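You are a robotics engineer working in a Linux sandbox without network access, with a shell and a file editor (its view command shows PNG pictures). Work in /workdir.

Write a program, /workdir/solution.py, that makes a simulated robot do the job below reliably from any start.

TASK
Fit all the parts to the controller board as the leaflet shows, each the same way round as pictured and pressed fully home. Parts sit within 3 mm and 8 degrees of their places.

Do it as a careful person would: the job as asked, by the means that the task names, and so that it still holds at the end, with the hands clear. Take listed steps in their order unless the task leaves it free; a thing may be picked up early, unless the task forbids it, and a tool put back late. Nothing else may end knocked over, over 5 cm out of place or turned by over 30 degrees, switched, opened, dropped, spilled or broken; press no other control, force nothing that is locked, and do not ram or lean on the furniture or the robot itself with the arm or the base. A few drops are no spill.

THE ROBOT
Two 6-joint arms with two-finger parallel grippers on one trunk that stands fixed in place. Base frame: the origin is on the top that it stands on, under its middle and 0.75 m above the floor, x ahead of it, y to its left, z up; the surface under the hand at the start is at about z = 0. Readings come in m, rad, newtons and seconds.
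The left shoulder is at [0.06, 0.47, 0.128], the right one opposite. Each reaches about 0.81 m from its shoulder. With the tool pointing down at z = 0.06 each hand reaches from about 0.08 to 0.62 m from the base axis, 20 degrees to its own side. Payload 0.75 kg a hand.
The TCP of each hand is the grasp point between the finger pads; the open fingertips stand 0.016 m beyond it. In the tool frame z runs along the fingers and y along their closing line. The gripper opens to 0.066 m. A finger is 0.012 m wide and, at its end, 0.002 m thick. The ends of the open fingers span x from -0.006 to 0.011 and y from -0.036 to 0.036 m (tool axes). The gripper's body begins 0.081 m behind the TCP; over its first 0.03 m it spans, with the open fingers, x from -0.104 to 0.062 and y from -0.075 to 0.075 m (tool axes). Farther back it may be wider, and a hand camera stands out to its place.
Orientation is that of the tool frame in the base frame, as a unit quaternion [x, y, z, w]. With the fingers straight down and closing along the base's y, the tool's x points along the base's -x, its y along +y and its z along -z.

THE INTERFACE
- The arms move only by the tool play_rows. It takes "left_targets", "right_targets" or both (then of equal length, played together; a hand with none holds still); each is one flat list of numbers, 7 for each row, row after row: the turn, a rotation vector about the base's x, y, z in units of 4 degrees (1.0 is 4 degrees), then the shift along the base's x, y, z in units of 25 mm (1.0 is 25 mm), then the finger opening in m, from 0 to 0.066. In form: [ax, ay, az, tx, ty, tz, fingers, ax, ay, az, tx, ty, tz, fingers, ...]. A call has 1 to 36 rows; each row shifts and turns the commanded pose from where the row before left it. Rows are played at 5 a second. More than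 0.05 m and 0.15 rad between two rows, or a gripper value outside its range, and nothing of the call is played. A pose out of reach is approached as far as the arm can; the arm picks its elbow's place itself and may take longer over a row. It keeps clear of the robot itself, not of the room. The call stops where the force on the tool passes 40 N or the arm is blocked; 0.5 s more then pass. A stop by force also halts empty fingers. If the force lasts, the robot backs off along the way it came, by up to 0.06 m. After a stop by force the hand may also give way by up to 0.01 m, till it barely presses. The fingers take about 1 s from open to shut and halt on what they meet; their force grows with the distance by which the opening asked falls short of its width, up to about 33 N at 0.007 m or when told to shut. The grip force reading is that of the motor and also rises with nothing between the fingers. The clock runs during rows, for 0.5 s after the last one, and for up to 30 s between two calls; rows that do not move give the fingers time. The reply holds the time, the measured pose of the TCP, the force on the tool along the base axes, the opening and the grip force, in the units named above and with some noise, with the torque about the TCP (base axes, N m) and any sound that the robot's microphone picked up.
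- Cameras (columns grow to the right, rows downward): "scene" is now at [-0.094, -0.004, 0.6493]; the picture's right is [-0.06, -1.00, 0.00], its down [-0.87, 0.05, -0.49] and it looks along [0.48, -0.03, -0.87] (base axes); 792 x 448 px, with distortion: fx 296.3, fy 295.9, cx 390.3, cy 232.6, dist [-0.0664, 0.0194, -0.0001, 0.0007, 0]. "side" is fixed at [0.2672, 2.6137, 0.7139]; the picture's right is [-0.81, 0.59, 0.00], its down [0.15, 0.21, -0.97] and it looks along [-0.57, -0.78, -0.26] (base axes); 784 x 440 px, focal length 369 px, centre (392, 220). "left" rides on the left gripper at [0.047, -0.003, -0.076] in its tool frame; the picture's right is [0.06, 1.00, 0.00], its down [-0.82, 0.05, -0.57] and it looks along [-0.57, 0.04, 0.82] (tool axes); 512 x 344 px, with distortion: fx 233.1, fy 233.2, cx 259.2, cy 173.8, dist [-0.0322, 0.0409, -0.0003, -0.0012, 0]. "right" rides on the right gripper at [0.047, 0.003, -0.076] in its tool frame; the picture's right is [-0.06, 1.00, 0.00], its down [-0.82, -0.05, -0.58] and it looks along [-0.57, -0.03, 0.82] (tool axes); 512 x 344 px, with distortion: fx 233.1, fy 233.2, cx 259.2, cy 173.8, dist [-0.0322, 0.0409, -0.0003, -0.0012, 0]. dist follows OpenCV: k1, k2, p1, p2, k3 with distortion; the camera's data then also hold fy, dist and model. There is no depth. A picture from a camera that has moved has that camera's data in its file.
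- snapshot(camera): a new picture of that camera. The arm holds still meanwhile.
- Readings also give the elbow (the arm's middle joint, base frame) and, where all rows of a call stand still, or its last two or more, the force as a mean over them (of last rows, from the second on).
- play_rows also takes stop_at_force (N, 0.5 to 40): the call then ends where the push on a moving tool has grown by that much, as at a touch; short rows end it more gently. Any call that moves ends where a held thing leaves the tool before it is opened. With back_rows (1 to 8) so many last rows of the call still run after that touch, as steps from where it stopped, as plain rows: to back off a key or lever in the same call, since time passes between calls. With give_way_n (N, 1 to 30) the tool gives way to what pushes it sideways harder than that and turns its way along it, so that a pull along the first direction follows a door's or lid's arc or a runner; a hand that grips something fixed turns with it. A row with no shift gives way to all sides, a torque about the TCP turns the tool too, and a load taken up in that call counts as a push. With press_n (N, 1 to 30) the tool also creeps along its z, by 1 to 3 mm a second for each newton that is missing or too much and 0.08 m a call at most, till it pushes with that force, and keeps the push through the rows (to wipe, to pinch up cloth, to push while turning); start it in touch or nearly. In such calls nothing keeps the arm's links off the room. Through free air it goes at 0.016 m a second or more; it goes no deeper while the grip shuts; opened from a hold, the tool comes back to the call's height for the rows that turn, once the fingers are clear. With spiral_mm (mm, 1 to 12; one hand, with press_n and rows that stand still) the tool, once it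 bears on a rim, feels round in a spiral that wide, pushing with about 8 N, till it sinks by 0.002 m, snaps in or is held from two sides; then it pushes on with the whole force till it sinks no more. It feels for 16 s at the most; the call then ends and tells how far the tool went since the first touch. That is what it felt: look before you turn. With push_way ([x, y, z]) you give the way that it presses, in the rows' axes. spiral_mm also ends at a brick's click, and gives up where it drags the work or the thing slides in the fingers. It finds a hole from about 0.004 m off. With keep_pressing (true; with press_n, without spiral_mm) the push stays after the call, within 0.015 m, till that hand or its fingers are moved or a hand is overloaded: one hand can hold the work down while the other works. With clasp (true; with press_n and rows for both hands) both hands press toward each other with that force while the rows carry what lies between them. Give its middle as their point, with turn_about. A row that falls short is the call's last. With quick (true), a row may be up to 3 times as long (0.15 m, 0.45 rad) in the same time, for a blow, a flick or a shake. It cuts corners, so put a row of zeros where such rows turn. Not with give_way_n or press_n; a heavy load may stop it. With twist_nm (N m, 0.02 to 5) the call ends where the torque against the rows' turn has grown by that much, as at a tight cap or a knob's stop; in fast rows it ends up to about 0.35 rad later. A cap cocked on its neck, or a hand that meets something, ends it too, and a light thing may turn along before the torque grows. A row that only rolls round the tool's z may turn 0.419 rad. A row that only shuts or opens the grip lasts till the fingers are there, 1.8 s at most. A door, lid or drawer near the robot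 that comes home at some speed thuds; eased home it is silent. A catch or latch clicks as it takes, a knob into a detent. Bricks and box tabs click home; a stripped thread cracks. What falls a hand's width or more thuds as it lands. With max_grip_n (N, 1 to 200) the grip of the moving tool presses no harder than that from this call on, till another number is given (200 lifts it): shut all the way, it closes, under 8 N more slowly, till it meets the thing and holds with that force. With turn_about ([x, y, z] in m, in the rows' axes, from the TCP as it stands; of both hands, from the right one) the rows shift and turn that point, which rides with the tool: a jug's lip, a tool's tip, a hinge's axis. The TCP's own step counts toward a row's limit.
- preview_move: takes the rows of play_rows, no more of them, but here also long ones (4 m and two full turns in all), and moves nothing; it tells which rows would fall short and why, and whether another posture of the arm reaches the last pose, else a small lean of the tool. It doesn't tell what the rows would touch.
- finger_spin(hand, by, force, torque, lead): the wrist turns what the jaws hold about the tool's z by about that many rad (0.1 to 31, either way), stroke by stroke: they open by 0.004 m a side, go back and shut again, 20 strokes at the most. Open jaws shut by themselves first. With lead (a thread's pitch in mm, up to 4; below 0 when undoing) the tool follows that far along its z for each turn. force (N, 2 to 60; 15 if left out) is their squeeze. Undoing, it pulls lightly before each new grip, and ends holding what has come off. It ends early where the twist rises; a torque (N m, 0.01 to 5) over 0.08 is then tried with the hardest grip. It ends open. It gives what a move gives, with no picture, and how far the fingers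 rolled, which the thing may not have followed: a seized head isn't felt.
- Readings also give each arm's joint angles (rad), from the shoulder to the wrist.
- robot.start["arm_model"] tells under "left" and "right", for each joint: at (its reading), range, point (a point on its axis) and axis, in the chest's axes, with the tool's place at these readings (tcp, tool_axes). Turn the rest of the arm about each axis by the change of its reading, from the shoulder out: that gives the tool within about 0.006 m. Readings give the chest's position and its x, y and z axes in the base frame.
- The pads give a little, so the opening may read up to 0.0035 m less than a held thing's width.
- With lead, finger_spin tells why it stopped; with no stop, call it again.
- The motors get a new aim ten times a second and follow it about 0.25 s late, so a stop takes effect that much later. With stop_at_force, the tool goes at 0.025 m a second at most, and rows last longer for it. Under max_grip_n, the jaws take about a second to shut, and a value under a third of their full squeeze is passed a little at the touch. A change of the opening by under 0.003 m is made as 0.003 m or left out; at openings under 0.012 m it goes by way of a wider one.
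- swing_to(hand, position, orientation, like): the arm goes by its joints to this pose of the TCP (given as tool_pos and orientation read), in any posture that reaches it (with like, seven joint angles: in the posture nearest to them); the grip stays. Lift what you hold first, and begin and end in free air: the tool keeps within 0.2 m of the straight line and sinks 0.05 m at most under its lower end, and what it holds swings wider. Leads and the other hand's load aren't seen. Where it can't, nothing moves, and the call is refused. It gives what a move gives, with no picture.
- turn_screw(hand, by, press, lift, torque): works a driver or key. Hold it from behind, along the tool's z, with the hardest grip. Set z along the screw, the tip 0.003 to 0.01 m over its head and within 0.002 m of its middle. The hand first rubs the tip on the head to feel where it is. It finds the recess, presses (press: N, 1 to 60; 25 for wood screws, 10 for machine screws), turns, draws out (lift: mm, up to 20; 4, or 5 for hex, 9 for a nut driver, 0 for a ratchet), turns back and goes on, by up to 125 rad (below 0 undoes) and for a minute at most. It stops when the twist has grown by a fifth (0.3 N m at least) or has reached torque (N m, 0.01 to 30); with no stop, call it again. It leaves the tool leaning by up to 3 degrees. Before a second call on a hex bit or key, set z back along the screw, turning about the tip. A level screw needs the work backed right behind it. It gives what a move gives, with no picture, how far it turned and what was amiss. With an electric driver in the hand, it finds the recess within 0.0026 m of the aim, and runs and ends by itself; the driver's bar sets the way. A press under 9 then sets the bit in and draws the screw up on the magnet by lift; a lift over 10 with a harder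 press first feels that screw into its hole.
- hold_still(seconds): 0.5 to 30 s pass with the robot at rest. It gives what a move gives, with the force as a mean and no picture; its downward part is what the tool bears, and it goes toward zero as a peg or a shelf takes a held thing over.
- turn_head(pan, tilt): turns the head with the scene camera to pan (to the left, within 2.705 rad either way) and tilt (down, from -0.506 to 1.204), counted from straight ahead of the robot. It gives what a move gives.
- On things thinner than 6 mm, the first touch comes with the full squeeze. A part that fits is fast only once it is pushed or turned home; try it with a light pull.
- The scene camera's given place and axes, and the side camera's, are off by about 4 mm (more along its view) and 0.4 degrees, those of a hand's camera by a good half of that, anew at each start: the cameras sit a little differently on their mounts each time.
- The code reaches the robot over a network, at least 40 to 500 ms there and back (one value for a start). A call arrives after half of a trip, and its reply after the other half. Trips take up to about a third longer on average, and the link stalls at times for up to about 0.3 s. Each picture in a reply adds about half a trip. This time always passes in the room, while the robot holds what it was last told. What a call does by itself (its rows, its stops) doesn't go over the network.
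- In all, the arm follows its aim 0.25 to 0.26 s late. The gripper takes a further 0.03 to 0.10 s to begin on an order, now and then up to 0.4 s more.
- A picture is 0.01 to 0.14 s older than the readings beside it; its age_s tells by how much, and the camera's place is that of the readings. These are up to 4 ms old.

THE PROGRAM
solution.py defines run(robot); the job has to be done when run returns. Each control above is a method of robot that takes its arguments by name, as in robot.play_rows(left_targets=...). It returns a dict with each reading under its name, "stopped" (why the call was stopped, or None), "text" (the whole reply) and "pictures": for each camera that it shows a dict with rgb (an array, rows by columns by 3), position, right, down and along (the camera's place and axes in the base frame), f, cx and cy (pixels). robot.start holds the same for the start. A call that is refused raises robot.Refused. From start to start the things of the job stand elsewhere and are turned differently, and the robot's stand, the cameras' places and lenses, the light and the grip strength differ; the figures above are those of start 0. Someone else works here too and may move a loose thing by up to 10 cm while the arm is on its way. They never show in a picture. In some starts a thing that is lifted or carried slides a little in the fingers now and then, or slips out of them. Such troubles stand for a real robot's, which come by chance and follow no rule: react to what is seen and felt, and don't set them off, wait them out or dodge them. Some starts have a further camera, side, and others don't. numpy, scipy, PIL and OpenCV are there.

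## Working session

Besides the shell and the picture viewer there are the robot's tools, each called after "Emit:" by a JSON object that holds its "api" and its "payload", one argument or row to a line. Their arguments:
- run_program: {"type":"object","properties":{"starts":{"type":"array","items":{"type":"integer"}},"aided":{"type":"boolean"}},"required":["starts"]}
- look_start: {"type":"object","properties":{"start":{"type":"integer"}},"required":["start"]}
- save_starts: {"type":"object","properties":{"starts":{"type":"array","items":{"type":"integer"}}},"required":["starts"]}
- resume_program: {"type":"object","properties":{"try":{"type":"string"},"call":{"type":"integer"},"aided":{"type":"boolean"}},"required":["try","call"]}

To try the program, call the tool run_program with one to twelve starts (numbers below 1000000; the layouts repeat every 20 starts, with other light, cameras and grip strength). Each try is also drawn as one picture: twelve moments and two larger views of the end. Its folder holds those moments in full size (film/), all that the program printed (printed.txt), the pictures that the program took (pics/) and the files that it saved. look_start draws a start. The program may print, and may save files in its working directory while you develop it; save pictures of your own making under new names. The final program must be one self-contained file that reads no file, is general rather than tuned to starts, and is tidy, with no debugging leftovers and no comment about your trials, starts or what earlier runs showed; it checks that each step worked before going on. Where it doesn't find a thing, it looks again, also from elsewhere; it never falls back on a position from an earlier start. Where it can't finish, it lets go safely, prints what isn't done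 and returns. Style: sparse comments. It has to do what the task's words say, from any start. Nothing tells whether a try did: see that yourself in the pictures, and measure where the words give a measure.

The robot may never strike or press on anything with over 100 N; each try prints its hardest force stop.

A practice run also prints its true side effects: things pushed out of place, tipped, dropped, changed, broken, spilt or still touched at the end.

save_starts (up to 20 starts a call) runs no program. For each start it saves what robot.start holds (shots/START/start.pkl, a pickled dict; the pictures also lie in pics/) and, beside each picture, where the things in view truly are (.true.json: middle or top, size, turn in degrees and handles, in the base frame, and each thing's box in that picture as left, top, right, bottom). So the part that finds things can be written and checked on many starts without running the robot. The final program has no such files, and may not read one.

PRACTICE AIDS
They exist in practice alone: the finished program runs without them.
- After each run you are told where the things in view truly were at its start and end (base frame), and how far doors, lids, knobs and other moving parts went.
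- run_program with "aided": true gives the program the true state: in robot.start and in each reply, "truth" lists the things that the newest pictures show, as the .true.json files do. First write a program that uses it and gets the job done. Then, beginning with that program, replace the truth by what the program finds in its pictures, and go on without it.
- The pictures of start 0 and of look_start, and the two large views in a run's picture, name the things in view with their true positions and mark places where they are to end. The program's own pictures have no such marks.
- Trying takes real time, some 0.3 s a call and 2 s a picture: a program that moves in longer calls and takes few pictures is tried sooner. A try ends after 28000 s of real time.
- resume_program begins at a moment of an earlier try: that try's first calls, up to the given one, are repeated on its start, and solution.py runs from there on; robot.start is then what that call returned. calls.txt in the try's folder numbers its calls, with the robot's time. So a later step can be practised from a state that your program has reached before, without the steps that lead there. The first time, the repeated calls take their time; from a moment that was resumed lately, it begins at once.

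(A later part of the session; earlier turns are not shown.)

```bash
cd /workdir && cat src/g_room.py src/h_find.py src/j_job.py
```

```text
# ---------------------------------------------------------------- the room

def block(xs, ys, zs, spacing):
    """Points on the faces of a box."""
    axes = [np.linspace(a, b, int(abs(b - a) / spacing) + 2) for a, b in (xs, ys, zs)]
    P = np.stack(np.meshgrid(*axes), -1).reshape(-1, 3)
    return P[((P == P.min(0)) | (P == P.max(0))).sum(1) > 1]


FINGER = np.array([(x, y, TIP[2] - s) for s in (0, 3, 7, 12, 18, 26, 36, 48, 62, 76)
                   for x in np.linspace(-1.6 - 0.37 * s, 8.2 + 0.3 * s, 3 + (s > 10) + (s > 30))
                   for y in (0.1 + 0.09 * s, min(1.9 + 0.44 * s, 34))])
PALM = np.vstack([block((-23, 23), (-72, 72), (-113, -74), 16), block((30, 62), (-15, 15), (-105, -74), 16),
                  block((-106, -60), (-24, 24), (-140, -101), 17), block((-122, -121), (-24, 24), (-130, -118), 20),
                  block((-30, 30), (-36, 36), (-235, -130), 40)])
SHEET = Shape([box("silk", 0, 0, 420, 3, 0, 297)], 4)
SHEET_LEAN = rot(EX, -27)


class Part:
    def __init__(self, name, T):
        self.name, self.shape, self.T, self.place = name, SHAPES[name], T, None

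    @property
    def middle(self):
        return apply(self.T, self.shape.centre)


class Room:
    """What is known to stand where."""

    def __init__(self, rig):
        self.rig, self.board, self.parts = rig, np.eye(4), []
        self.leaflet = shift(0, 125) @ SHEET_LEAN

    def bodies(self):
        return [(KIT, np.eye(4)), (BOARD, self.board)] + [(part.shape, part.T) for part in self.parts]

    def number(self, part):
        return 2 + self.parts.index(part)

    def on_board(self):
        return [1] + [self.number(part) for part in self.parts if part.place]

    def move_board(self, T):
        for part in self.parts:
            if part.place:
                part.T = T @ inv(self.board) @ part.T
        self.board = T

    def floor(self, P):
        """The height of the table, the mat or the board under points."""
        on = np.abs(apply(inv(self.board), P)[..., :2] - (0, 0.9))
        return np.select([(on < (91, 62)).all(-1), (on < (100, 70)).all(-1),
                          (np.abs(P[..., :2] - (0, 0.9)) < (291, 106)).all(-1)], [PCB, 13.3, MAT], 0.0)


class Obstacles:
    """The room as boxes, to tell how freely a hand stands among them."""

    def __init__(self, room, but=None):
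        self.room, stand = room, room.rig.stand
        boxes = [(shift(0, 0, -50), (2000, 2000, 50)), (shift(0, 0.9), (290, 105, MAT))]
        boxes += [(T @ shift(*mid), half) for shape, T in room.bodies()[:2] for mid, half in zip(shape.mid, shape.half)
                  if half[2] > 0.7 and half[0] < 200]
        boxes += [(part.T @ shift(*part.shape.centre), part.shape.size / 2) for part in room.parts if part is not but]
        boxes += [(room.leaflet @ shift(0, 50, 148), (215, 52, 150)),
                  (shift(600), (205, 250, 90)), (shift(-600), (210, 250, 25)),
                  (stand, (30, 30, 700)), (stand, (60, 60, 40))]
        boxes += [(stand @ shift(*at[:2]), (105, 105, 90)) for at in SHOULDER.values()]
        backs = np.array([inv(T) for T, _ in boxes], np.float32)
        self.R, self.t = backs[:, :3, :3].transpose(1, 0, 2).reshape(-1, 3), backs[:, :3, 3].T.reshape(-1, 1)
        self.half = np.array([half for _, half in boxes], np.float32).T.reshape(-1, 1)

    def distances(self, P):
        out = (np.abs(self.R @ P.T.astype(np.float32) + self.t) - self.half).reshape(3, -1, len(P))
        return np.sqrt((np.maximum(out, 0) ** 2).sum(0))

    def leeway(self, T, opening, side, q, load=None, spare=0):
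        """The least gap to the room, as a share of the gap that each bit of the arm ought to keep."""
        fingers = np.vstack(both_fingers(FINGER, opening))
        P = apply(T, np.vstack([fingers, PALM] + ([] if load is None else [load])))
        wrist = apply(T, -LINKS[5])
        elbow = apply(self.room.rig.stand, SHOULDER[side] + turn(EZ * q[0]) @ turn(EY * q[1]) @ LINKS[1])
        gaps = self.distances(np.vstack([P, wrist + np.arange(0, 1.1, 0.25)[:, None] * (elbow - wrist)]))
        gaps[:2, :len(fingers)] += 3 * (fingers[:, 2] > 5)
        gaps = gaps.min(0)
        wanted = np.r_[2.5 + 0.08 * (TIP[2] - fingers[:, 2]), np.full(len(P) - len(fingers), 12)] + spare
        return min((gaps[:-5] / wanted).min(), (gaps[-5:].min() - 45) / 20)


# ---------------------------------------------------------------- planning

HOLDS = {  # for a grip along the part's x and along its y: its middle and its width
    "processor": (((0, 0, 3.2), 44), ((0, 0, 3.2), 18.4)), "driver": (((0, 0, 4.5), 20.2), ((1, 0, 11), 12.8)),
    "relay": (((0, 0, 12), 19.9), ((0, 0, 12), 15.5)), "red fuse": (((0, 0, 7), 19), ((0, 0, 8), 4)),
    "blue fuse": (((0, 0, 7), 19), ((0, 0, 8), 4)), "terminal": (((0, 0, 8), 21.1), ((0, 0, 8), 13.5)),
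    "power": (((0, 0, 8), 11), ((0, 0, 8), 13.5)), "knob": (((0, 0, 9), 17), ((0, 0, 9), 17))}
SLANTS = [s * a for a in (20, 42, 48, 66, 90, 114, 132, 138, 160) for s in (-1, 1)] + [0, 180]
SIDE_TILT = dict(processor=13.7, driver=4.8)
UPRIGHT, OVERTURNED = 5, 4


class Grasp:
    """A way to hold a part: the fingers close along one of its axes and slant about that axis."""

    def __init__(self, name, axis, sign, slant):
        middle, self.width = HOLDS[name][axis]
        self.axis, self.sign, self.slant = axis, sign, slant
        y, z = sign * np.eye(3)[axis], -turn(np.eye(3)[axis] * slant * DEG) @ EZ
        self.tool = pose(np.c_[np.cross(y, z), y, z], middle + 2 * z) @ shift(*-TIP)
        self.opening = self.width + 10 + 2.5 * (name == "driver" and axis == 1)
        self.least_height = 0.3 if "fuse" in name else 2.0

    def at(self, T, room):
        """The tool's pose for a part at T, raised where the fingertips would meet the floor."""
        tool = T @ self.tool
        tips = apply(tool, np.vstack(both_fingers(FINGER[:6], self.opening)))
        return lifted(tool, max(0, (room.floor(tips) + self.least_height - tips[:, 2]).max()))


def resting(name, face):
    """The pose of a part that lies on one of its faces, with its middle over the origin."""
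    R = [rot(EY, 90), rot(EY, -90), rot(EX, -90), rot(EX, 90), rot(EX, 180), np.eye(4)][face]
    if face in (2, 3):
        R = rot(EX, SIDE_TILT.get(name, 0) * (1 if face == 3 else -1)) @ R
    x, y, _ = apply(R, SHAPES[name].centre)
    return shift(-x, -y, -apply(R, SHAPES[name].corners)[..., 2].min()) @ R


def face_down(T):
    return int((FACES @ T[2, :3]).argmin())


def joint_leeway(q):
    return min(((HIGHEST - q) / 0.3).min(), ((q - LOWEST) / 0.3).min(), (q[4] - 0.25) / 0.4,
               (q[2] - 0.42) / 0.3, (2.3 - abs(q[3])) / 0.4)


def effort(hand, T, opening, obstacles):
    """How unwelcome a pose of the tool is."""
    slant = np.arccos(np.clip(-T[2, 2], -1, 1)) / DEG
    q = hand.rough_angles(T) if slant < 58 and abs(T[2, 1]) < 0.6 else None
    joints = -1 if q is None else joint_leeway(q)
    room = -1 if joints < 0.3 else obstacles.leeway(T, opening, hand.side, q)
    if room < 0.2:
        return np.inf
    return 0.15 * (slant / 50) ** 2 + 1.5 * max(0, 1 - joints) ** 2 + 3 * max(0, 1 - room) ** 2 + 0.05 * (1.5 - q[2])


class Plan:
    """The next grasp of a part and where it is to go: into its place, or onto the table to be taken anew."""

    def __init__(self, room, hands, part, place, shunned=()):
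        name, obstacles = part.name, Obstacles(room, part)
        fuse = "fuse" in name
        ways = [(hand, Grasp(name, axis, sign, slant))
                for hand in hands for axis in (0, 1) for sign in (-1, 1) for slant in SLANTS]

        def efforts(T, chosen=ways):
            return np.array([effort(hand, grasp.at(T, room), grasp.opening, obstacles)
                             if (hand, grasp) in chosen and (T[2, :3] @ grasp.tool[:3, 2]) < -0.5 else np.inf
                             for hand, grasp in ways])

        seats = [room.board @ seat(place) @ rot(EZ, a) for a in ((0, 180) if fuse else (0,))]
        fit_for_seating = [way for way in ways if way[1].slant == 0 or (fuse and way[1].axis == 0)]
        seating = np.array([efforts(T, fit_for_seating) for T in seats])
        left, goals = seating.min(0), [seats[k] for k in seating.argmin(0)]
        final = np.ones(len(ways), bool)
        first = efforts(part.T) + [sum(2.0 for key in shunned if key == self.key(*way)) for way in ways]
        if (first + left).min() > 1.2:
            down = face_down(part.T)
            faces = {2, 3} if fuse else {down, UPRIGHT} | ({2, 3} if down == OVERTURNED else set())
            stops = [shift(*spot) @ rot(EZ, yaw) @ resting(name, face)
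                     for spot in self.spots(room, obstacles) for yaw in range(0, 360, 30) for face in faces]
            table = np.array([efforts(T) for T in stops])
            for _ in range(4):
                through = table + 1 + (table + left).min(1, keepdims=True)
                for k in np.flatnonzero(through.min(0) < left - 1e-9):
                    left[k], goals[k], final[k] = through[:, k].min(), stops[through[:, k].argmin()], False
        k = (first + left).argmin()
        self.cost, (self.hand, self.grasp), self.goal, self.final = (first + left)[k], ways[k], goals[k], final[k]

    @staticmethod
    def key(hand, grasp):
        return hand.side, grasp.axis, grasp.sign, grasp.slant

    @staticmethod
    def spots(room, obstacles):
        """Free bits of table between the robot and the mat."""
        middle = room.rig.stand[0, 3]
        spots = np.array([(middle + x, -152, 0) for x in (-170, -75, 0, 75, 170)])
        return spots[obstacles.distances(spots + 8 * EZ)[2:].min(0) > 32]


# ---------------------------------------------------------------- finding the parts

def fit_part(room, part, views, T, prior, reaches, about=None):
    """Fit a part from the pose T on; the prior is about its middle unless another frame is given."""
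    frame = pose(t=apply(T, part.shape.centre)) if about is None else about
    bodies = room.bodies()
    number = room.number(part) if part in room.parts else len(bodies)
    bodies[number:number + 1] = [(part.shape, T)]
    fit = Fit(views, bodies, [number], frame, prior, reaches, most=300)
    fit.T = fit.T @ inv(frame) @ T
    return fit


def laid_flat(room, name, T):
    """The nearest pose in which the part rests on a level floor."""
    middle, rest = apply(T, SHAPES[name].centre), resting(name, face_down(T))
    M = T[:3, :3] @ rest[:3, :3].T
    yaw = np.arctan2(M[1, 0] - M[0, 1], M[0, 0] + M[1, 1]) / DEG
    return shift(*middle[:2], room.floor(middle)) @ rot(EZ, yaw) @ rest


def refine(room, part, views, reaches=(10, 7, 5, 3, 2)):
    """Fit a loose part freely, then as lying flat if that suits the pictures as well."""
    fit = fit_part(room, part, views, part.T, stiffness(np.array([4, 4, 10]), np.array([5, 5, 1.5])), reaches)
    flat = laid_flat(room, part.name, fit.T)
    off = gap(flat @ shift(*part.shape.centre), fit.T @ shift(*part.shape.centre))
    if norm(off[:3]) < 9 * DEG and abs(off[5]) < 3:
        level = fit_part(room, part, views, flat, stiffness(np.array([0.2, 0.2, 5]), np.array([3, 3, 0.3])), (4, 3, 2, 2))
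        if level.support > 0.85 * fit.support:
            return level
    return fit


# ---------------------------------------------------------------- the job

class Job:
    def __init__(self, robot):
        self.rig = Rig()
        self.room = Room(self.rig)
        self.hands = [Hand(robot, self.rig, side) for side in SHOULDER]
        self.active = None

    # ------------------------------------------------------------ getting about

    def raised(self, hand, T, height):
        """Joint angles for T lifted till the fingertips are that high, and drawn in as far as the reach needs."""
        tip = apply(T, TIP)
        rise, inward = max(0, height - tip[2]), unit((apply(self.rig.stand, SHOULDER[hand.side]) - tip) * (1, 1, 0))
        for share in (0.1, 0.4, 1.0):
            q = hand.angles(shift(*rise * (EZ + share * inward)) @ T)
            if q is not None and (joint_leeway(q) > 0.2 or rise == 0):
                return q
        return None

    def travel(self, hand, T, opening=None, load=None):
        """Up, across and down to a pose; load is the part in the hand and its pose in the tool's frame."""
        for other in self.hands:
            if other is self.active and other is not hand:
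                self.park(other)
        self.active, goal, tool = hand, hand.angles(T), hand.tool
        if goal is None:
            raise Trouble("out of reach")
        obstacles = Obstacles(self.room, load and load[0])
        corners = load and apply(load[1], load[0].shape.centre + load[0].shape.size / 2 * CORNERS)
        width, routes = max(hand.width, opening or 0), []
        for height in (0, 65, 90, 120, 160, 210):
            a, b = self.raised(hand, tool, height), self.raised(hand, T, height)
            if a is not None and b is not None:
                free = min(obstacles.leeway(hand.pose_at(q), width, hand.side, q, corners, 8)
                           for q in [a] + between(hand.side, a, b))
                routes.append((min(free, 1), -height, a, b))
                if free >= 1:
                    break
        free, height, a, b = max(routes, key=lambda route: route[:2])
        log('    travel', hand.side, 'free', float(free), 'height', -height, 'q', goal)  # dev
        if free < 0.15:
            raise Trouble("no free way")
        stops = [q for q, end in ((a, hand.q), (b, goal)) if np.abs(q - end).max() > 0.01]
        hand.go(*stops, goal, ease=False, opening=opening)
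        if hand.stopped:
            raise Trouble(hand.stopped)

    def park(self, hand):
        self.active = None
        self.travel(hand, self.rig.stand @ shift(215, 0.72 * SHOULDER[hand.side][1], 170) @ rot(EY, 180))
        self.active = None

    def lift(self, hand, dz, **options):
        q = self.raised(hand, hand.tool, apply(hand.tool, TIP)[2] + dz)
        hand.go(hand.near(lifted(hand.tool, 8)), *([] if q is None else [q]), ease=False, **options)

    def look(self, hand, load=None):
        if load:
            load[0].T = hand.tool @ load[1]
        view = hand.look(self.room.bodies(), [0] + self.room.on_board())
        if load:
            load[0].T = hand.tool @ load[1]
        return view

    def find_board(self, view, reaches=(4, 3, 2, 2)):
        """The board can slide on the mat, so it is placed anew in each picture that matters."""
        room = self.room
        fit = Fit([view], room.bodies(), room.on_board(), room.board,
                  stiffness(np.array([0.05, 0.05, 2]), np.array([3, 3, 0.1])), reaches)
        if fit.quality > 0.3 and fit.support > 25:
            room.move_board(shift(*fit.T[:2, 3]) @ rot(EZ, heading(fit.T[:3, 0])))
        return fit

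    # ------------------------------------------------------------ handling

    def pick(self, hand, part, grasp):
        """Take a part and return its pose in the tool's frame."""
        room = self.room
        self.travel(hand, lifted(grasp.at(part.T, room), 30), grasp.opening)
        view, before = self.look(hand), part.middle
        fit = refine(room, part, [view])
        log('   seen', fit.quality, 'kit', view.fit.quality, 'moved', apply(fit.T, part.shape.centre) - before, vs_truth(part, fit.T))  # dev
        show(tag('pick'), view, room, part, fit.T)  # dev
        if fit.quality < 0.25:
            raise Trouble("isn't where it was")
        part.T = fit.T
        T = grasp.at(part.T, room)
        hand.go(hand.near(lifted(T, 11)))
        hand.reach(T, 1.2, 1.3, 1.5)
        hand.grip(0)
        log('   gripped', float(hand.width), 'of', grasp.width, 'miss', hand.miss(T) * S6)  # dev
        if not -3.5 < hand.width - grasp.width < 3:
            hand.grip(grasp.opening)
            self.lift(hand, 35)
            raise Trouble("wasn't caught")
        G = inv(hand.tool) @ part.T
        axis, middle = grasp.sign * G[:3, grasp.axis], apply(G, HOLDS[part.name][grasp.axis][0])
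        G = shift(middle[0], 0, middle[2]) @ pose(turn(np.cross(axis, EY))) @ shift(*-middle) @ G
        self.lift(hand, 30)
        return G

    def in_hand(self, hand, part, G, view):
        """The held part's pose in the tool's frame, as this picture has it."""
        tool = hand.tool
        tip, axes = tool @ shift(*TIP), tool[:3, :3]
        steady = fit_part(self.room, part, [view], tool @ G,
                          stiffness(np.array([0.3, 0.3, 0.4]), np.array([0.5, 0.3, 0.4]), axes), (3, 2, 2), tip)
        slid = fit_part(self.room, part, [view], tool @ G,
                        stiffness(np.array([1, 10, 1]), np.array([4, 0.4, 4]), axes), (12, 9, 6, 4, 3, 2, 2), tip)
        fit = slid if slid.support > 1.3 * steady.support else steady
        log('   in hand', steady.quality, gap(inv(tool) @ steady.T, G) * S6, 'slid', slid.quality, gap(inv(tool) @ slid.T, G) * S6, vs_truth(part, fit.T))  # dev
        show(tag('hand'), view, self.room, part, fit.T)  # dev
        part.T = fit.T
        return inv(tool) @ fit.T

    def put_down(self, hand, part, G, goal, grasp):
        self.travel(hand, lifted(goal, 25) @ inv(G), load=(part, G))
        G = self.in_hand(hand, part, G, self.look(hand, (part, G)))
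        hand.go(hand.near(lifted(goal, 9) @ inv(G)))
        hand.reach(lifted(goal, -1.2) @ inv(G), 4, 1.7, 2)
        part.T = laid_flat(self.room, part.name, hand.tool @ G)
        hand.grip(grasp.opening + 2)
        self.lift(hand, 38)
        view = self.look(hand)
        fit = refine(self.room, part, [view])
        log('   put', fit.quality, 'moved', gap(fit.T, part.T) * S6, vs_truth(part, fit.T))  # dev
        show(tag('put'), view, self.room, part, fit.T)  # dev
        if fit.quality < 0.25:
            raise Trouble("fell over")
        part.T = fit.T

    def insert(self, hand, part, G, goal, grasp):
        room, depth = self.room, DEPTH[part.name]
        place = inv(room.board) @ goal
        self.travel(hand, lifted(goal, depth + 22) @ inv(G), load=(part, G))
        for height in (depth + 8,):
            hand.go(hand.near(lifted(room.board @ place, height) @ inv(G)))
            view = self.look(hand, (part, G))
            self.find_board(view)
            G = self.in_hand(hand, part, G, view)
            log('   hover', gap(part.T, room.board @ place) * S6, 'board', gap(room.board, np.eye(4)) * S6)  # dev
        seat_test(self, hand, part, G, place, grasp, depth)  # dev
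```

```bash
cd /workdir && cat dev/devhead.py dev/exp_c.py dev/exp_s.py dev/mk.sh dev/lib.py dev/dbg.py
```

```text
import pickle,time,os
_lf=open("log.txt","w"); _t0=time.time()
np.set_printoptions(precision=1,suppress=True,linewidth=200)
def log(*a): _lf.write('%4.0f '%(time.time()-_t0)+" ".join(('%.2f'%x if isinstance(x,float) else str(x)) for x in a)+"\n"); _lf.flush()
S6=np.array([57.3]*3+[1]*3); ROBOT=None
class Spy:
    def __init__(s,r): s.r=r; s.start=r.start; s.Refused=r.Refused; s.n=0; s.all=[]; s.now=[]; s.t=0; s.see(r.start)
    def see(s,r):
        s.last=r; s.t=r.get('time',s.t)
        if r.get('truth') and r.get('pictures'): s.now=r['truth']; s.all=r['truth']+s.all[:300]
    def __getattr__(s,name):
        def f(**k):
            r=getattr(s.r,name)(**k); s.n+=1; s.see(r)
            if r.get('stopped') or text(r): log('      call',s.n,name,'STOP %s'%r['stopped'] if r.get('stopped') else '',*text(r))
            return r
        return f
def text(r): return [l[:150] for l in r.get('text','').split('\n') if l and not l.startswith(('left_','right_','chest','head','time','truth','right joints','left joints'))] if 'time' in r else []
def overlay(v,bodies,chosen,s=2,crop=None,gamma=.8):
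    im=(255*(cv2.resize(v.rgb,None,fx=s,fy=s,interpolation=cv2.INTER_CUBIC).clip(0,255)/255)**gamma).astype(np.uint8)[...,::-1].copy()
    if chosen:
        E=Edges(v,bodies,chosen,learn=True,most=1500)
        if E.count:
            tg,w=E.match(E.P,2); uv=v.project(E.P); w=w*np.exp(-(tg-np.sum(uv*E.normal,1))**2)
            for i,u in enumerate(uv): cv2.circle(im,tuple(((u+.5)*s*16-8).astype(int)),10,(0,255,255) if w[i]>.15 else (255,0,255),-1,cv2.LINE_AA,4)
    if crop is not None:
        u=(v.project(np.array(crop[0],float))+.5)*s; im=cv2.getRectSubPix(im,(int(crop[1]*s),)*2,tuple(map(float,np.clip(u,0,[im.shape[1]-1,im.shape[0]-1]))))
    return im[::-1,::-1]
def tag(t): return '%03d_%s'%(ROBOT.n,t)
def show(tag,v,room,part,T,size=120,s=2.5):
    B=room.bodies(); k=room.number(part) if part in room.parts else len(B); B[k:k+1]=[(part.shape,T)]
    os.makedirs('dbg',exist_ok=True); cv2.imwrite(f'dbg/{tag}.jpg',overlay(v,B,[k],s,(apply(T,part.shape.centre),size)))
START=int(os.getcwd().split('start')[-1]) if 'start' in os.getcwd() else 0
LABEL={'processor':'processor module','driver':'driver module','relay':'plug-in relay','red fuse':'blade fuse','blue fuse':'blade fuse','terminal':'terminal plug','power':'power plug','knob':'speed knob'}
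def to_kit(c):
    k=[np.array(t['centre'][:2])*1000 for t in ROBOT.start['truth'] if t['name']=='controller kit board'][0]
    return np.array([-(c[1]*1000-k[1]),c[0]*1000-k[0]+.9,c[2]*1000])
def truth_of(name,near):
    c=[t for t in ROBOT.now if t['name']==LABEL.get(name,name)]
    return min(c,key=lambda t:norm(to_kit(t['centre'])[:2]-np.array(near[:2]))) if c else None
def vs_truth(part,T):
    m=apply(T,part.shape.centre); t=truth_of(part.name,m)
    if t is None: return ''
    return '| err %s yaw %.0f/%d tilt %.0f/%d'%(m-to_kit(t['centre']),heading(T[:3,0]),wrap(t['yaw']+90),np.arccos(T[2,2].clip(-1,1))/DEG,t['tilt'])
def truth_parts(job):
    seen=[]
    for t in ROBOT.all:
        c=to_kit(t['centre']); n={v:k for k,v in LABEL.items()}.get(t['name'])
        if 'leaflet' in t['name']: job.room.leaflet=shift(c[0],c[1])@rot(EZ,t['yaw']+90)@shift(0,-96)@SHEET_LEAN
        if n and not any(norm(c-p.middle)<8 for p in job.room.parts):
            R=rot(EZ,t['yaw']+90)@(rot(EY,t['tilt']) if n=='power' else rot(EX,t['tilt']))
            job.room.parts.append(Part(n,shift(*c)@R@shift(*-SHAPES[n].centre)))
def calibrate(job,sides):
    for h in job.hands:
        if h.side not in sides: h.go(h.angles(job.rig.stand@shift(215,.72*SHOULDER[h.side][1],170)@rot(EY,180)),ease=False)
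    for h in job.hands[::-1]:
        if h.side not in sides: continue
        s=1 if h.side=='right' else -1
        if len(sides)==2 and s==1: o=job.hands[0]; o.go(o.angles(job.rig.stand@shift(215,340,170)@rot(EY,180)),ease=False)
        if job.active: job.park(job.active)
        for p,yaw,lean in[((70*s,-30,190),0,-10),((90*s,-20,130),40*s,-10),((80*s,-20,90),-50*s,10),((80*s,-110,100),10*s,35),((220*s,-20,110),0,-10)]:
            h.go(h.angles(hand_pose(p,yaw,lean)),ease=False); v=job.look(h)
            if not v.located: log('cal failed',h.side,v.fit.quality)
        job.active=h
def checkpoint(job,**extra):
    d=dict(rig=job.rig.__dict__,hands=[{k:v for k,v in h.__dict__.items() if k not in('robot','rig')} for h in job.hands],
           board=job.room.board,leaflet=job.room.leaflet,parts=[{k:v for k,v in p.__dict__.items() if k!='shape'} for p in job.room.parts],
           active=job.active and job.active.side,truth=ROBOT.start.get('truth'),start=START,n=ROBOT.n,**extra)
    pickle.dump(d,open('ck_%d.pkl'%ROBOT.n,'wb')); log('CHECKPOINT',ROBOT.n)
def restore(path):
    global START
    d=pickle.load(open('/workdir/runs/'+path+'.pkl','rb')); job=Job.__new__(Job); job.rig=Rig(); job.rig.__dict__.update(d['rig']); job.room=Room(job.rig)
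    job.room.board,job.room.leaflet=d['board'],d['leaflet']; job.hands=[]; ROBOT.n=d['n']; START=d['start']; ROBOT.start=dict(ROBOT.start,truth=d['truth'])
    for p in d['parts']: q=Part(p['name'],p['T']); q.__dict__.update(p); job.room.parts.append(q)
    for s in d['hands']: h=Hand.__new__(Hand); h.__dict__.update(s); h.robot,h.rig=ROBOT,job.rig; job.hands.append(h)
    job.active={h.side:h for h in job.hands}.get(d['active']); return job,d
def run(robot):
    import traceback
    global ROBOT
    ROBOT=Spy(robot)
    try: main(ROBOT)
    except Exception: log(traceback.format_exc()[-1500:])
    log('END calls',ROBOT.n,'t',ROBOT.t)
SEARCH=[(0,0),(0,0),(.6,.3),(-.6,-.3),(.3,-.7),(-.3,.7),(1.2,-.2),(-1.2,.2),(.5,1.1),(-.5,-1.1)]
def seat_test(job,hand,part,G,place,grasp,depth):
    checkpoint(job,side=hand.side,part=job.room.parts.index(part),G=G,place=place,grasp=(grasp.axis,grasp.sign,grasp.slant))
    room=job.room; hand.heard=''; tip=shift(z=part.shape.low[2])
    off=lambda: gap(hand.tool@G@tip,lifted(room.board@place,depth)@tip)*S6
    for k,o in enumerate(SEARCH):
        at=lambda h: hand.near(shift(*o,depth+h)@room.board@place@inv(G))
        if k or off()[5]<5: hand.go(at(9),ease=False)
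        hand.go(at(4)); a=off()
        hand.go(at(1.5)); b=off()
        hand.go(at(-3.5),touching=True); c=off(); F=hand.force[2]
        if c[5]>-2.5: hand.lean_on(apply(hand.tool@G,[0,0,0]),14)
        log('   try',o,a[3:],b,'->',c[3:],'F %.0f'%F,'->',off()[3:],'F %.0f'%hand.force[2])
        if off()[5]<-2.3: break
    else: raise Trouble('no entry')
    for F in(16,20,24,28,32,36,40):
        if 'snap' in hand.heard: break
        hand.lean_on(apply(hand.tool@G,[0,0,0]),F); log('   press',F,off()+[0,0,0,0,0,depth],hand.force)
    hand.lean_on(apply(hand.tool@G,[0,0,0]),4)
    hand.grip(grasp.opening-2); job.lift(hand,30); goal=room.board@place; part.T=goal
    v=job.look(hand); job.find_board(v); goal=room.board@place; f=fit_part(job.room,part,[v],goal,stiffness(3,2),(5,3,2,2)); part.T=f.T
    log('   DONE',part.name,'snap' in hand.heard,k,f.quality,gap(f.T,goal)*S6,vs_truth(part,f.T),'board',gap(job.room.board,np.eye(4))*S6); show(tag('rel'),v,job.room,part,f.T)
def main(robot):
    job=Job(robot); sides,todo=TODO[START%20]; calibrate(job,sides); truth_parts(job)
    for k,near in todo:
        place=PLACES[k]; part=min([p for p in job.room.parts if not p.place],key=lambda p:norm(p.middle[:2]-near)); part.name=place[0]; part.shape=SHAPES[place[0]]
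        if k==12: part.T=part.T@rot(EZ,70)
        for i in range(5):
            try:
                pl=Plan(job.room,[h for h in job.hands if h.side in sides],part,place); log('PLAN',place,part.middle,'cost',float(pl.cost),Plan.key(pl.hand,pl.grasp),pl.final,pl.goal[:3,3],'call',robot.n)
                if pl.cost==np.inf: break
                G=job.pick(pl.hand,part,pl.grasp)
                if pl.final: job.insert(pl.hand,part,G,pl.goal,pl.grasp); part.place=place; break
                job.put_down(pl.hand,part,G,pl.goal,pl.grasp)
            except Trouble as e: log('TROUBLE',e); return
TODO={5:(['right'],[(0,(133,-16)),(3,(41,93)),(5,(252,-22))]),8:(['right'],[(10,(322,-42)),(9,(139,-14)),(12,(-59,-99))]),18:(['left'],[(1,(-170,8)),(0,(-264,53)),(6,(-131,22))]),10:(['left'],[(0,(-133,-11)),(1,(-170,-45)),(6,(-121,30))]),
 3:(['left'],[(7,(-227,91)),(1,(-333,-11))]),0:(['right'],[(12,(146,-100)),(4,(123,6)),(3,(134,66))])}
def tau(h):
    r=ROBOT.last; J=forward(h.side,h.q)[1]
    return -(J[:3].T@np.array(r[h.side+'_ft_torque'])*1000+J[3:].T@np.array(r[h.side+'_force']))/h.SPRING
def creep(h,T,mode,rest=2):
    point=apply(h.tool,TIP); J=h.slopes(point); e=-h.miss(T)
    free=[1,3,4,5] if mode=='wrist' else [0,1,3,4,5]
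    W=1/np.array([1.0*DEG,1.0*DEG,.3*DEG,.1,.1,.5])
    d=np.zeros(6); d[free]=np.linalg.lstsq((J*W[:,None])[:,free],e*W,rcond=None)[0]
    width=band(h.side,h.q); lag=h.lag.copy(); t=tau(h); lag[1:3]=t[1:3]; h.lag=lag
    small=np.abs(d)<np.array([.0003,.001,1,.0006,.0006,.002])
    ahead=np.where(small,0,np.sign(d)*width); d[small]=0
    if d[1]*lag[1]>0 and abs(lag[1])>.5*width[1]: ahead[1]=lag[1]
    q=h.q; aims=[q+ahead+s*d for s in(.3,.6,.85,1)]+[q+ahead+d]*rest
    h.play(aims); moved=h.q-q
    h.lag=np.where(np.abs(moved)>.0008,np.sign(moved)*width,(aims[-1]-h.q).clip(-width,width))
    return d,moved,t
def main(robot):
    np.set_printoptions(precision=1,suppress=True,linewidth=220)
    rig=Rig(); h=Hand(robot,rig,'right'); rng=np.random.default_rng(0)
    x,y={5:(330,-130),3:(330,-30),8:(283,30)}[START]
    T=rig.stand@shift(x,y,100)@rot(EZ,90)@rot(EY,180)
    for mode in('wrist','waist'):
        E=[]
        for k in range(7):
            h.go(h.angles(shift(*rng.normal(0,15,2),30)@T),ease=False); h.go(h.near(lifted(T,8))); row=[h.miss(T)*S6]
            for z in(4,2,2,-3):
                d,m,t=creep(h,lifted(T,z),mode); row.append(h.miss(T)*S6)
                if k<2: log('   z',z,'d',d*1000,'moved',m*1000,'tau',t*1000)
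            log(mode,*[r[3:] for r in row],row[-1][:3]); E.append(row)
        log(mode,'rms lateral',np.sqrt((np.array(E)[:,:,3:5]**2).mean(0)).T.round(2).tolist(),'band',band('right',h.q)*1000)
#!/bin/sh
cd /workdir; cat src/*.py dev/devhead.py "$@" > solution.py; python3 -m py_compile solution.py
import sys,pickle,glob,time,json; sys.path.insert(0,'/workdir/dev')
for f in sorted(glob.glob('/workdir/src/*.py')): exec(compile(open(f).read(),f,'exec'))
from mont import mont
np.set_printoptions(precision=2,suppress=True,linewidth=170)
def tp(r,h): return pose(Rotation.from_quat(r[h+'_orientation']).as_matrix(),np.array(r[h+'_tool_pos'])*1000)
def overlay(v,bodies,chosen,s=2,crop=None,mask=False,gamma=1):
    im=(255*(cv2.resize(v.rgb,None,fx=s,fy=s,interpolation=cv2.INTER_CUBIC).clip(0,255)/255)**gamma).astype(np.uint8)[...,::-1].copy()
    if mask: im[cv2.resize(v.clear,None,fx=s,fy=s,interpolation=cv2.INTER_NEAREST)==0,2]=160
    if chosen:
        E=Edges(v,bodies,chosen,learn=True,most=3000)
        if E.count:
            tg,w=E.match(E.P,2); uv=v.project(E.P); w=w*np.exp(-(tg-np.sum(uv*E.normal,1))**2)
            for i,u in enumerate(uv): cv2.circle(im,tuple(((u+.5)*s*16-8).astype(int)),12,(0,255,255) if w[i]>.15 else (255,0,255),-1,cv2.LINE_AA,4)
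    if crop is not None:
        u=(v.project(np.array(crop[0],float))+.5)*s; im=cv2.getRectSubPix(im,(int(crop[1]*s),)*2,tuple(map(float,u)))
    return im[::-1,::-1]
FM=pickle.load(open('/workdir/dev/finger.pkl','rb'))[3]
def replay(run,pics,verbose=True,opening=66):
    """pics: list of (hand,picture); returns located views"""
    st={h:json.load(open(f'{run}/pics/000_{h}.json')) for h in FM}
    for h in st: st[h]['rgb']=cv2.imread(f'{run}/pics/000_{h}.png')[...,::-1]
    mount={h:measure_mount([(View(st[h]),66)],FM[h]) for h in FM}
    rig=Rig(); out=[]; B=[(KIT,np.eye(4))]; n={h:0 for h in FM}
    for h,p in pics:
        t0=time.time(); v=View(p); hide_fingers(v,mount[h],opening); R=v.read@inv(FM[h]); q=inverse(h,R)
        T,_=rig.model(h,q); C=rig.doubt(h,q); T0=T; v.T=T@mount[h]
        sd=np.sqrt(np.diag(C)); px=233*(norm(sd[:3])+norm(sd[3:])/150)
        if px>30: G=find_kit(v); T=G@T; v.T=T@mount[h]; f=locate(v,B,[0],T,stiffness(4,25),14)
        else: f=locate(v,B,[0],T,np.linalg.inv(C),int(px*1.3))
        ok=f.quality>.35 and f.support>40
        if ok: rig.learn(h,q,f.T,f.information)
        if verbose: print(h,'px %.1f q %.2f sup %.0f n %d'%(px,f.quality,f.support,f.count),gap(f.T,T0)*[57,57,57,1,1,1],'%.2fs'%(time.time()-t0),'' if ok else 'REJ')
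        v.fit,v.q,v.h,v.ok,v.mount=f,q,h,ok,mount[h]; out.append(v)
    return out,rig
def jq(r,h):
    a=r[h+'_joint angles']; s=1 if h=='right' else -1; return np.array([s*a[0],a[1],a[3],s*a[4],a[5],s*a[6]])
def fineq(r,h):
    q0=jq(r,h); T,J=forward(h,q0); W=np.array([1/.001]*3+[10]*3)**2
    return q0+np.linalg.solve((J.T*W)@J+np.eye(6)/.0006**2,(J.T*W)@gap(tp(r,h),T))
def torque(r,h,q):
    J=forward(h,q)[1]; return -(J[:3].T@np.array(r[h+'_ft_torque'])+J[3:].T@np.array(r[h+'_force'])/1000)
def plot(x,ys,title='',size=(300,240),line=False):
    W,H=size; im=np.full((H,W,3),255,np.uint8); x=np.asarray(x,float); ys=np.atleast_2d(np.asarray(ys,float))
    x0,x1,y0,y1=x.min(),x.max()+1e-9,ys.min(),ys.max()+1e-9
    X=lambda a:35+(a-x0)/(x1-x0)*(W-42); Y=lambda a:H-18-(a-y0)/(y1-y0)*(H-38)
    if y0<0<y1: cv2.line(im,(35,int(Y(0))),(W,int(Y(0))),(200,200,200))
    if x0<0<x1: cv2.line(im,(int(X(0)),18),(int(X(0)),H-18),(200,200,200))
    for y,c in zip(ys,[(200,0,0),(0,0,220),(0,150,0),(0,140,200),(150,0,150),(0,0,0)]):
        P=np.c_[X(x),Y(y)].astype(int)
        for i,p in enumerate(P): cv2.circle(im,tuple(p),2,c if line or len(ys)>1 else (255-i*255//len(P),0,i*255//len(P)),-1)
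        if line: cv2.polylines(im,[P.astype(np.int32)],False,c,1,cv2.LINE_AA)
    for t,p in[(title,(35,12)),('%.3g'%y1,(0,28)),('%.3g'%y0,(0,H-20)),('%.3g'%x0,(35,H-4)),('%.3g'%x1,(W-40,H-4))]: cv2.putText(im,t,p,0,.4,(0,0,0),1,cv2.LINE_AA)
    return im
import sys,glob,cv2; sys.path.insert(0,'/workdir/dev')
from mont import mont
run=sorted(glob.glob('/workdir/runs/*'+sys.argv[1]+'*'))[-1]; fs=[f for p in sys.argv[3:] for f in sorted(glob.glob(f'{run}/dbg/{p}.jpg'))]
mont([cv2.imread(f) for f in fs],int(sys.argv[2]),'/workdir/v/a.png',1,[f.split('/')[-1][:-4] for f in fs])
```

View /workdir/start0/pics/000_scene.png

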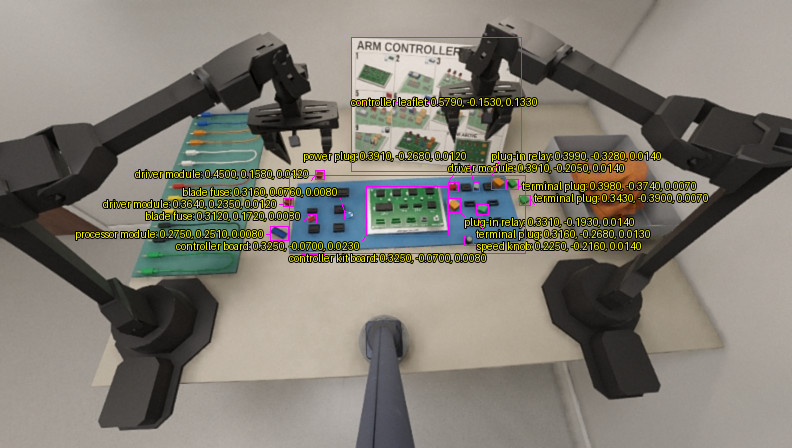

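```bash
cd /workdir && grep -l spiral dev/*.py runs/*/calls.txt 2>/dev/null | head; ls runs | tr '\n' ' '; echo; cat dev/exp_b.py dev/exp_p.py; grep -h -i -A2 spiral runs/*/log.txt | head -40
```

```text
dev/exp_b.py
002_start0 003_start1 003_start5 003_start6 004_start5 004_start7 005_start6 006_start6 007_start6 008_start5 008_start7 009_start5 010_start0 010_start1 010_start10 010_start2 010_start3 010_start4 010_start8 010_start9 011_start25 011_start45 011_start5 011_start65 012_start5 013_start5 014_start25 014_start65 015_start9 016_start18 016_start3 016_start5 017_start3 017_start5 018_start3 018_start5 019_start0 019_start10 019_start18 019_start3 019_start5 019_start8 020_start8 021_start0 021_start10 021_start18 021_start3 021_start5 021_start8 022_start5 022_start8 
def main(robot):
    rig=Rig(); H={s:Hand(robot,rig,s) for s in('left','right')}
    H['left'].go(rig.stand@shift(200,340,170)@rot(EY,180),step=45)
    calibrate(rig,H,['right']); h=H['right']; name='processor'; sh=SHAPES[name]
    T=truth_part(robot,name,(133,-16)); V=[]
    yaw=wrap(heading(T[:3,0])+90); yaw=wrap(yaw+180) if abs(yaw)>90 else yaw
    for dz,dy in((70,30),(35,0)):
        h.go(hand_pose(T[:3,3]+[0,0,dz],yaw+dy,0)); V.append(h.look(K0+[(sh,T)])); T,f=refit(V,name,T); log('part',f.quality,T[:3,3],T[2,:3])
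    show('part',V[-1],K0+[(sh,T)],[0,1,2],T[:3,3])
    yaw=wrap(heading(T[:3,0])+90); yaw=wrap(yaw+180) if abs(yaw)>90 else yaw
    g=apply(T,[0,0,1.2]); h.grip(32); servo(h,hand_pose(g+[0,0,14],yaw,0)); v=h.look(K0+[(sh,T)]); T,f=refit([v],name,T,1,.5,(3,2,2)); g=apply(T,[0,0,1.2])
    servo(h,hand_pose(g,yaw,0),step=8); G=inv(h.tool)@T
    h.grip(0); log('width',h.width,h.squeeze); G1,T1,f,v=inhand(h,name,G,'held0'); log('held',f.quality,gap(G1,G)*S6)
    h.go(lifted(h.tool,50)); G2,T2,f,v=inhand(h,name,G1,'held1'); log('held',f.quality,gap(G2,G1)*S6,h.width); G=G2
    S=seat(PLACES[0]); h.go(lifted(S,30)@inv(G)); log('miss',gap(h.tool@G,lifted(S,30))*S6,h.lag*1000)
    off={5:(0,0),25:(0,1.5),45:(2,0),65:(2,-2.5)}[START]; P=shift(*off)@S
    for i,z in enumerate((20,14,10,8)):
        q0=h.q; w=h.angles(lifted(P,z)@inv(G)); h.go(lifted(P,z)@inv(G),step=3); log('miss',gap(h.tool@G,lifted(P,z))*S6,'lag',h.lag*1000,'want',(w-q0)*1000,'got',(h.q-q0)*1000); G2,T,f,v=inhand(h,name,G,f'hover{i}',(.5,1,.5),(.5,.3,.5),(3,2,2),(1,)); log('hover',robot.n,f.quality,v.fit.quality,'dG',gap(G2,G)*S6,'part',gap(T,S)*S6,tell(robot,name,S[:3,3])); G=G2
    save_state('state.pkl',rig,H.values(),G=G); log('saved',robot.n,'F',h.force)
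    for k,o in enumerate([dict(press_n=5),dict(press_n=15,spiral_mm=4),dict(press_n=25)]):
        r=h.play([h.q+h.lag]*5,**o); log(o,text(r),'t',r['time'],'F',h.force,'by arm',gap(h.tool@G,S)*S6)
        G2,T,f,v=inhand(h,name,G,f'try{k}',(.5,2,.5),(.8,.3,.8),(4,3,2,2),(1,)); log('  dG',gap(G2,G)*S6,'part',gap(T,S)*S6,tell(robot,name,S[:3,3]),tell(robot,'controller board',(0,0))); G=G2
    h.grip(30); h.go(lifted(h.tool,40)); v=h.look(K0+[(sh,S)]); show('end',v,K0+[(sh,S)],[1,2],S[:3,3]); log(tell(robot,name,S[:3,3]))
def seat_test(job,hand,part,G,place,grasp,depth):
    np.set_printoptions(precision=2,suppress=True,linewidth=200)
    checkpoint(job,side=hand.side,part=job.room.parts.index(part),G=G,place=place,grasp=(grasp.axis,grasp.sign,grasp.slant))
    room=job.room; rng=np.random.default_rng(1); hand.heard=''
    tip=shift(z=0 if part.name=='knob' else -depth)
    mouth=lambda: lifted(room.board@place,depth)@tip
    off=lambda: gap(hand.tool@G@tip,mouth())
    q=hand.angles(mouth()@inv(tip)@inv(G)); J=hand.slopes(mouth()[:3,3]+6*EZ); Ji=np.linalg.inv(J)
    down=-Ji[:,5]; way=np.where(np.abs(down)>2e-4,np.sign(down),1); width=band(hand.side,q)
    log('   down',down*1000,'band',width*1000,'q',q)
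    aim=q+way*width; want=np.zeros(2); data=[]
    for k in range(N):
        top=aim-4*down-way*(2*width+.002)
        aims=[(top+hand.q+hand.lag)/2,top,aim-3.5*down]+[aim+d*down for d in(-2.5,-1.5,-.5,.5,1.5,2.5,3.5,4)]
        hand.play(aims); hand.lag=aims[-1]-hand.q; o=off()
        log('   peck %2d'%k,want,'->',o*S6,hand.force.round(0),'IN' if o[5]<-1.8 else '',hand.heard)
        data.append(np.r_[want,o*S6,hand.force])
        if 'snap' in hand.heard: break
        if k in(2,12,24) or (k in(3,4) and last_in):
            if o[5]>-1.8:
                v=job.look(hand,(part,G)); job.find_board(v); T=hand.tool@G; at=T@tip; 
                f=fit_part(room,part,[v],lifted(T,-off()[5]),stiffness(np.array([.5,.5,1]),np.array([1.5,1.5,.1])),(4,3,2,2),pose(t=at[:3,3]))
                log('   contact fit',f.quality,'was',off()*S6,'now',gap(f.T@tip,mouth())*S6,vs_truth(part,f.T)); show(tag('touch'),v,room,part,f.T)
                if k<5: G=inv(hand.tool)@f.T; o=off()
        last_in=o[5]<-1.8
        new=rng.normal(0,.55,2)*(k>1); d=np.zeros(6); d[3:5]=new-want
        if not last_in: d[:5]-=(.8 if k<3 else .4)*np.r_[o[:3],o[3:5]-want]
        aim=aim+Ji@d; want=new
    pickle.dump((part.name,np.array(data)),open('pecks_%d.pkl'%ROBOT.n,'wb'))
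    hand.play([aim-4*down,aim-12*down]); hand.lag=-way*width
    raise Trouble('done')
N=45
def main(robot):
    job=Job(robot); sides,todo=TODO[START%20]; calibrate(job,sides); truth_parts(job)
    for k,near in todo:
        place=PLACES[k]; part=min([p for p in job.room.parts if not p.place],key=lambda p:norm(p.middle[:2]-near)); part.name=place[0]; part.shape=SHAPES[place[0]]
        for i in range(5):
            try:
                pl=Plan(job.room,[h for h in job.hands if h.side in sides],part,place); log('PLAN',place,part.middle,'cost',float(pl.cost),Plan.key(pl.hand,pl.grasp),pl.final,pl.goal[:3,3],'call',robot.n)
                if pl.cost==np.inf: break
                G=job.pick(pl.hand,part,pl.grasp)
                if pl.final: job.insert(pl.hand,part,G,pl.goal,pl.grasp); part.place=place; break
                job.put_down(pl.hand,part,G,pl.goal,pl.grasp)
            except Trouble as e: log('TROUBLE',e); break
TODO={5:(['right'],[(5,(252,-22))]),8:(['right'],[(10,(322,-42))]),18:(['left'],[(1,(-170,8))]),10:(['left'],[(0,(-133,-11))]),
 3:(['left'],[(6,(-227,91))]),0:(['right'],[(12,(146,-100))])}
   91 {'press_n': 15, 'spiral_mm': 4} ["right joints allow a turn about the tool's z of: [0.349, -5.585]", 'the right tool went since the first touch: [-0.0025, -0.001, -0.0049]', 'stopped in row 5 (right hand): it sank and bears again, or is held from two sides; the commanded pose is now the measured one'] t 69.00 F [ 8.04 -5.   -6.  ] by arm [-0.09  1.07 -0.3  -2.34  0.37  1.75]
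   93   dG [ 0.08 -3.31 -0.06 -0.38  0.07  0.23] part [-0.09 -2.35 -0.35 -0.53 -0.19  1.67] (array([-56. ,  -0.1,  34. ]), 0.0, 1) (array([-0. ,  0.9, 23. ]), 0.0, 0)
   98   call 39 play_rows STOP None ["right joints allow a turn about the tool's z of: [0.349, -5.585]", 'heard: snap']
--
   98 {'press_n': 15, 'spiral_mm': 4} ["right joints allow a turn about the tool's z of: [0.349, -5.585]", 'the right tool went since the first touch: [-0.0001, -0.002, -0.0037]'] t 71.30 F [-12.99   7.3   12.1 ] by arm [ 1.6   3.99  0.54 -0.7  -1.39  2.29]
  100   dG [ 0.01 -0.59  0.1  -0.53 -0.    0.24] part [ 1.52  3.35  0.4   0.13 -0.27  2.09] (array([-55. ,  -0.1,  35. ]), 1.0, 6) (array([-0. ,  0.9, 23. ]), 0.0, 0)
  104 {'press_n': 25} ["right joints allow a turn about the tool's z of: [0.349, -5.585]"] t 73.80 F [-0.29 -0.66 30.3 ] by arm [ 1.73  3.77  0.34 -0.4  -0.84  0.94]
--
  96    spiral [-0.1 -0.2 -0.8 -2.5 -0.8  0.9] [-8.7 -7.7 -2.2] 64.40
  98    in hand 0.57 [-0.1 -0.1  0.2 -0.1 -0.2 -0.2] slid 0.55 [-0.4 -0.6  0.5  0.6 -0.1 -2. ] | err [0.2 1.7 1.7] yaw -1/-2 tilt 0/1
 104    released 0.66 [ 1.  -0.5 -0.7 -0.2  0.7  3.2] | err [-0.3  2.   3.5] yaw -1/-1 tilt 1/1 board [ 0.   0.   0.2 -0.1  0.2  0. ]
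--
 244    spiral [ 1.1 -3.4 -3.6 -2.5  6.7  2.3] [-1.2  6.8 14.8] 154.30
 245    in hand 0.13 [-0.  -0.   0.   0.3 -0.   0. ] slid 0.59 [  0.9 -27.9  -0.9  -1.9   0.1  -4.6] | err [-0.6  0.7  0.6] yaw 178/179 tilt 27/28
 250       call 68 play_rows  left hand out of reach, approached as far as the arm can: row 1 (row 1: the arm can't take that pose from this posture; short by 0.0 m and 0.052 rad)
--
 147    spiral [-0.2  1.7  2.8  2.6  0.1  7.8] [-4.2  1.4  7.9] 109.20
 149    in hand 0.53 [-0.1 -0.1  0.2  0.1 -0.  -0.4] slid 0.56 [-0.4 -0.5  0.5  0.8  0.1 -1.8] | err [0.1 0.3 0.6] yaw 3/3 tilt 2/1
 157    released 0.24 [-1.1 -2.7  1.8  2.3  0.2  9.5] | err [-6.9  0.2  2.2] yaw 2/3 tilt 3/11 board [ 0.  0.  0. -0.  0.  0.]
--
 186    spiral [ 0.9  1.1  0.2  1.6  0.5 -0.3] [ 2.8 -2.  -0.7] 137.20
 187    in hand 0.41 [ 0.1  0.1 -0.2  0.1  0.  -0.3] slid 0.57 [ 0.9  4.6 -0.1  0.7 -0.1 -0.6] | err [ 0.4 -0.3 -0.5] yaw 0/0 tilt 6/3
 193    released 0.56 [3.1 2.2 0.1 0.4 0.2 1.2] | err [0.6 0.1 0.5] yaw 0/0 tilt 4/3 board [0. 0. 0. 0. 0. 0.]
--
 309    spiral [ 1.9  2.4 -0.1  1.1  0.9  3.4] [ 3.  -2.   0.5] 221.00
 311    in hand 0.51 [-0.  -0.   0.   0.  -0.  -0.1] slid 0.52 [-0.1 -0.3  0.1  0.1 -0.  -0.3] | err [ 0.1 -0.3 -0.5] yaw 0/0 tilt 3/3
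 316    released 0.59 [0.8 2.9 0.  0.8 0.3 5. ] | err [0.  0.6 0.3] yaw 0/0 tilt 3/3 board [ 0.   0.   0.2  0.  -0.   0. ]
```

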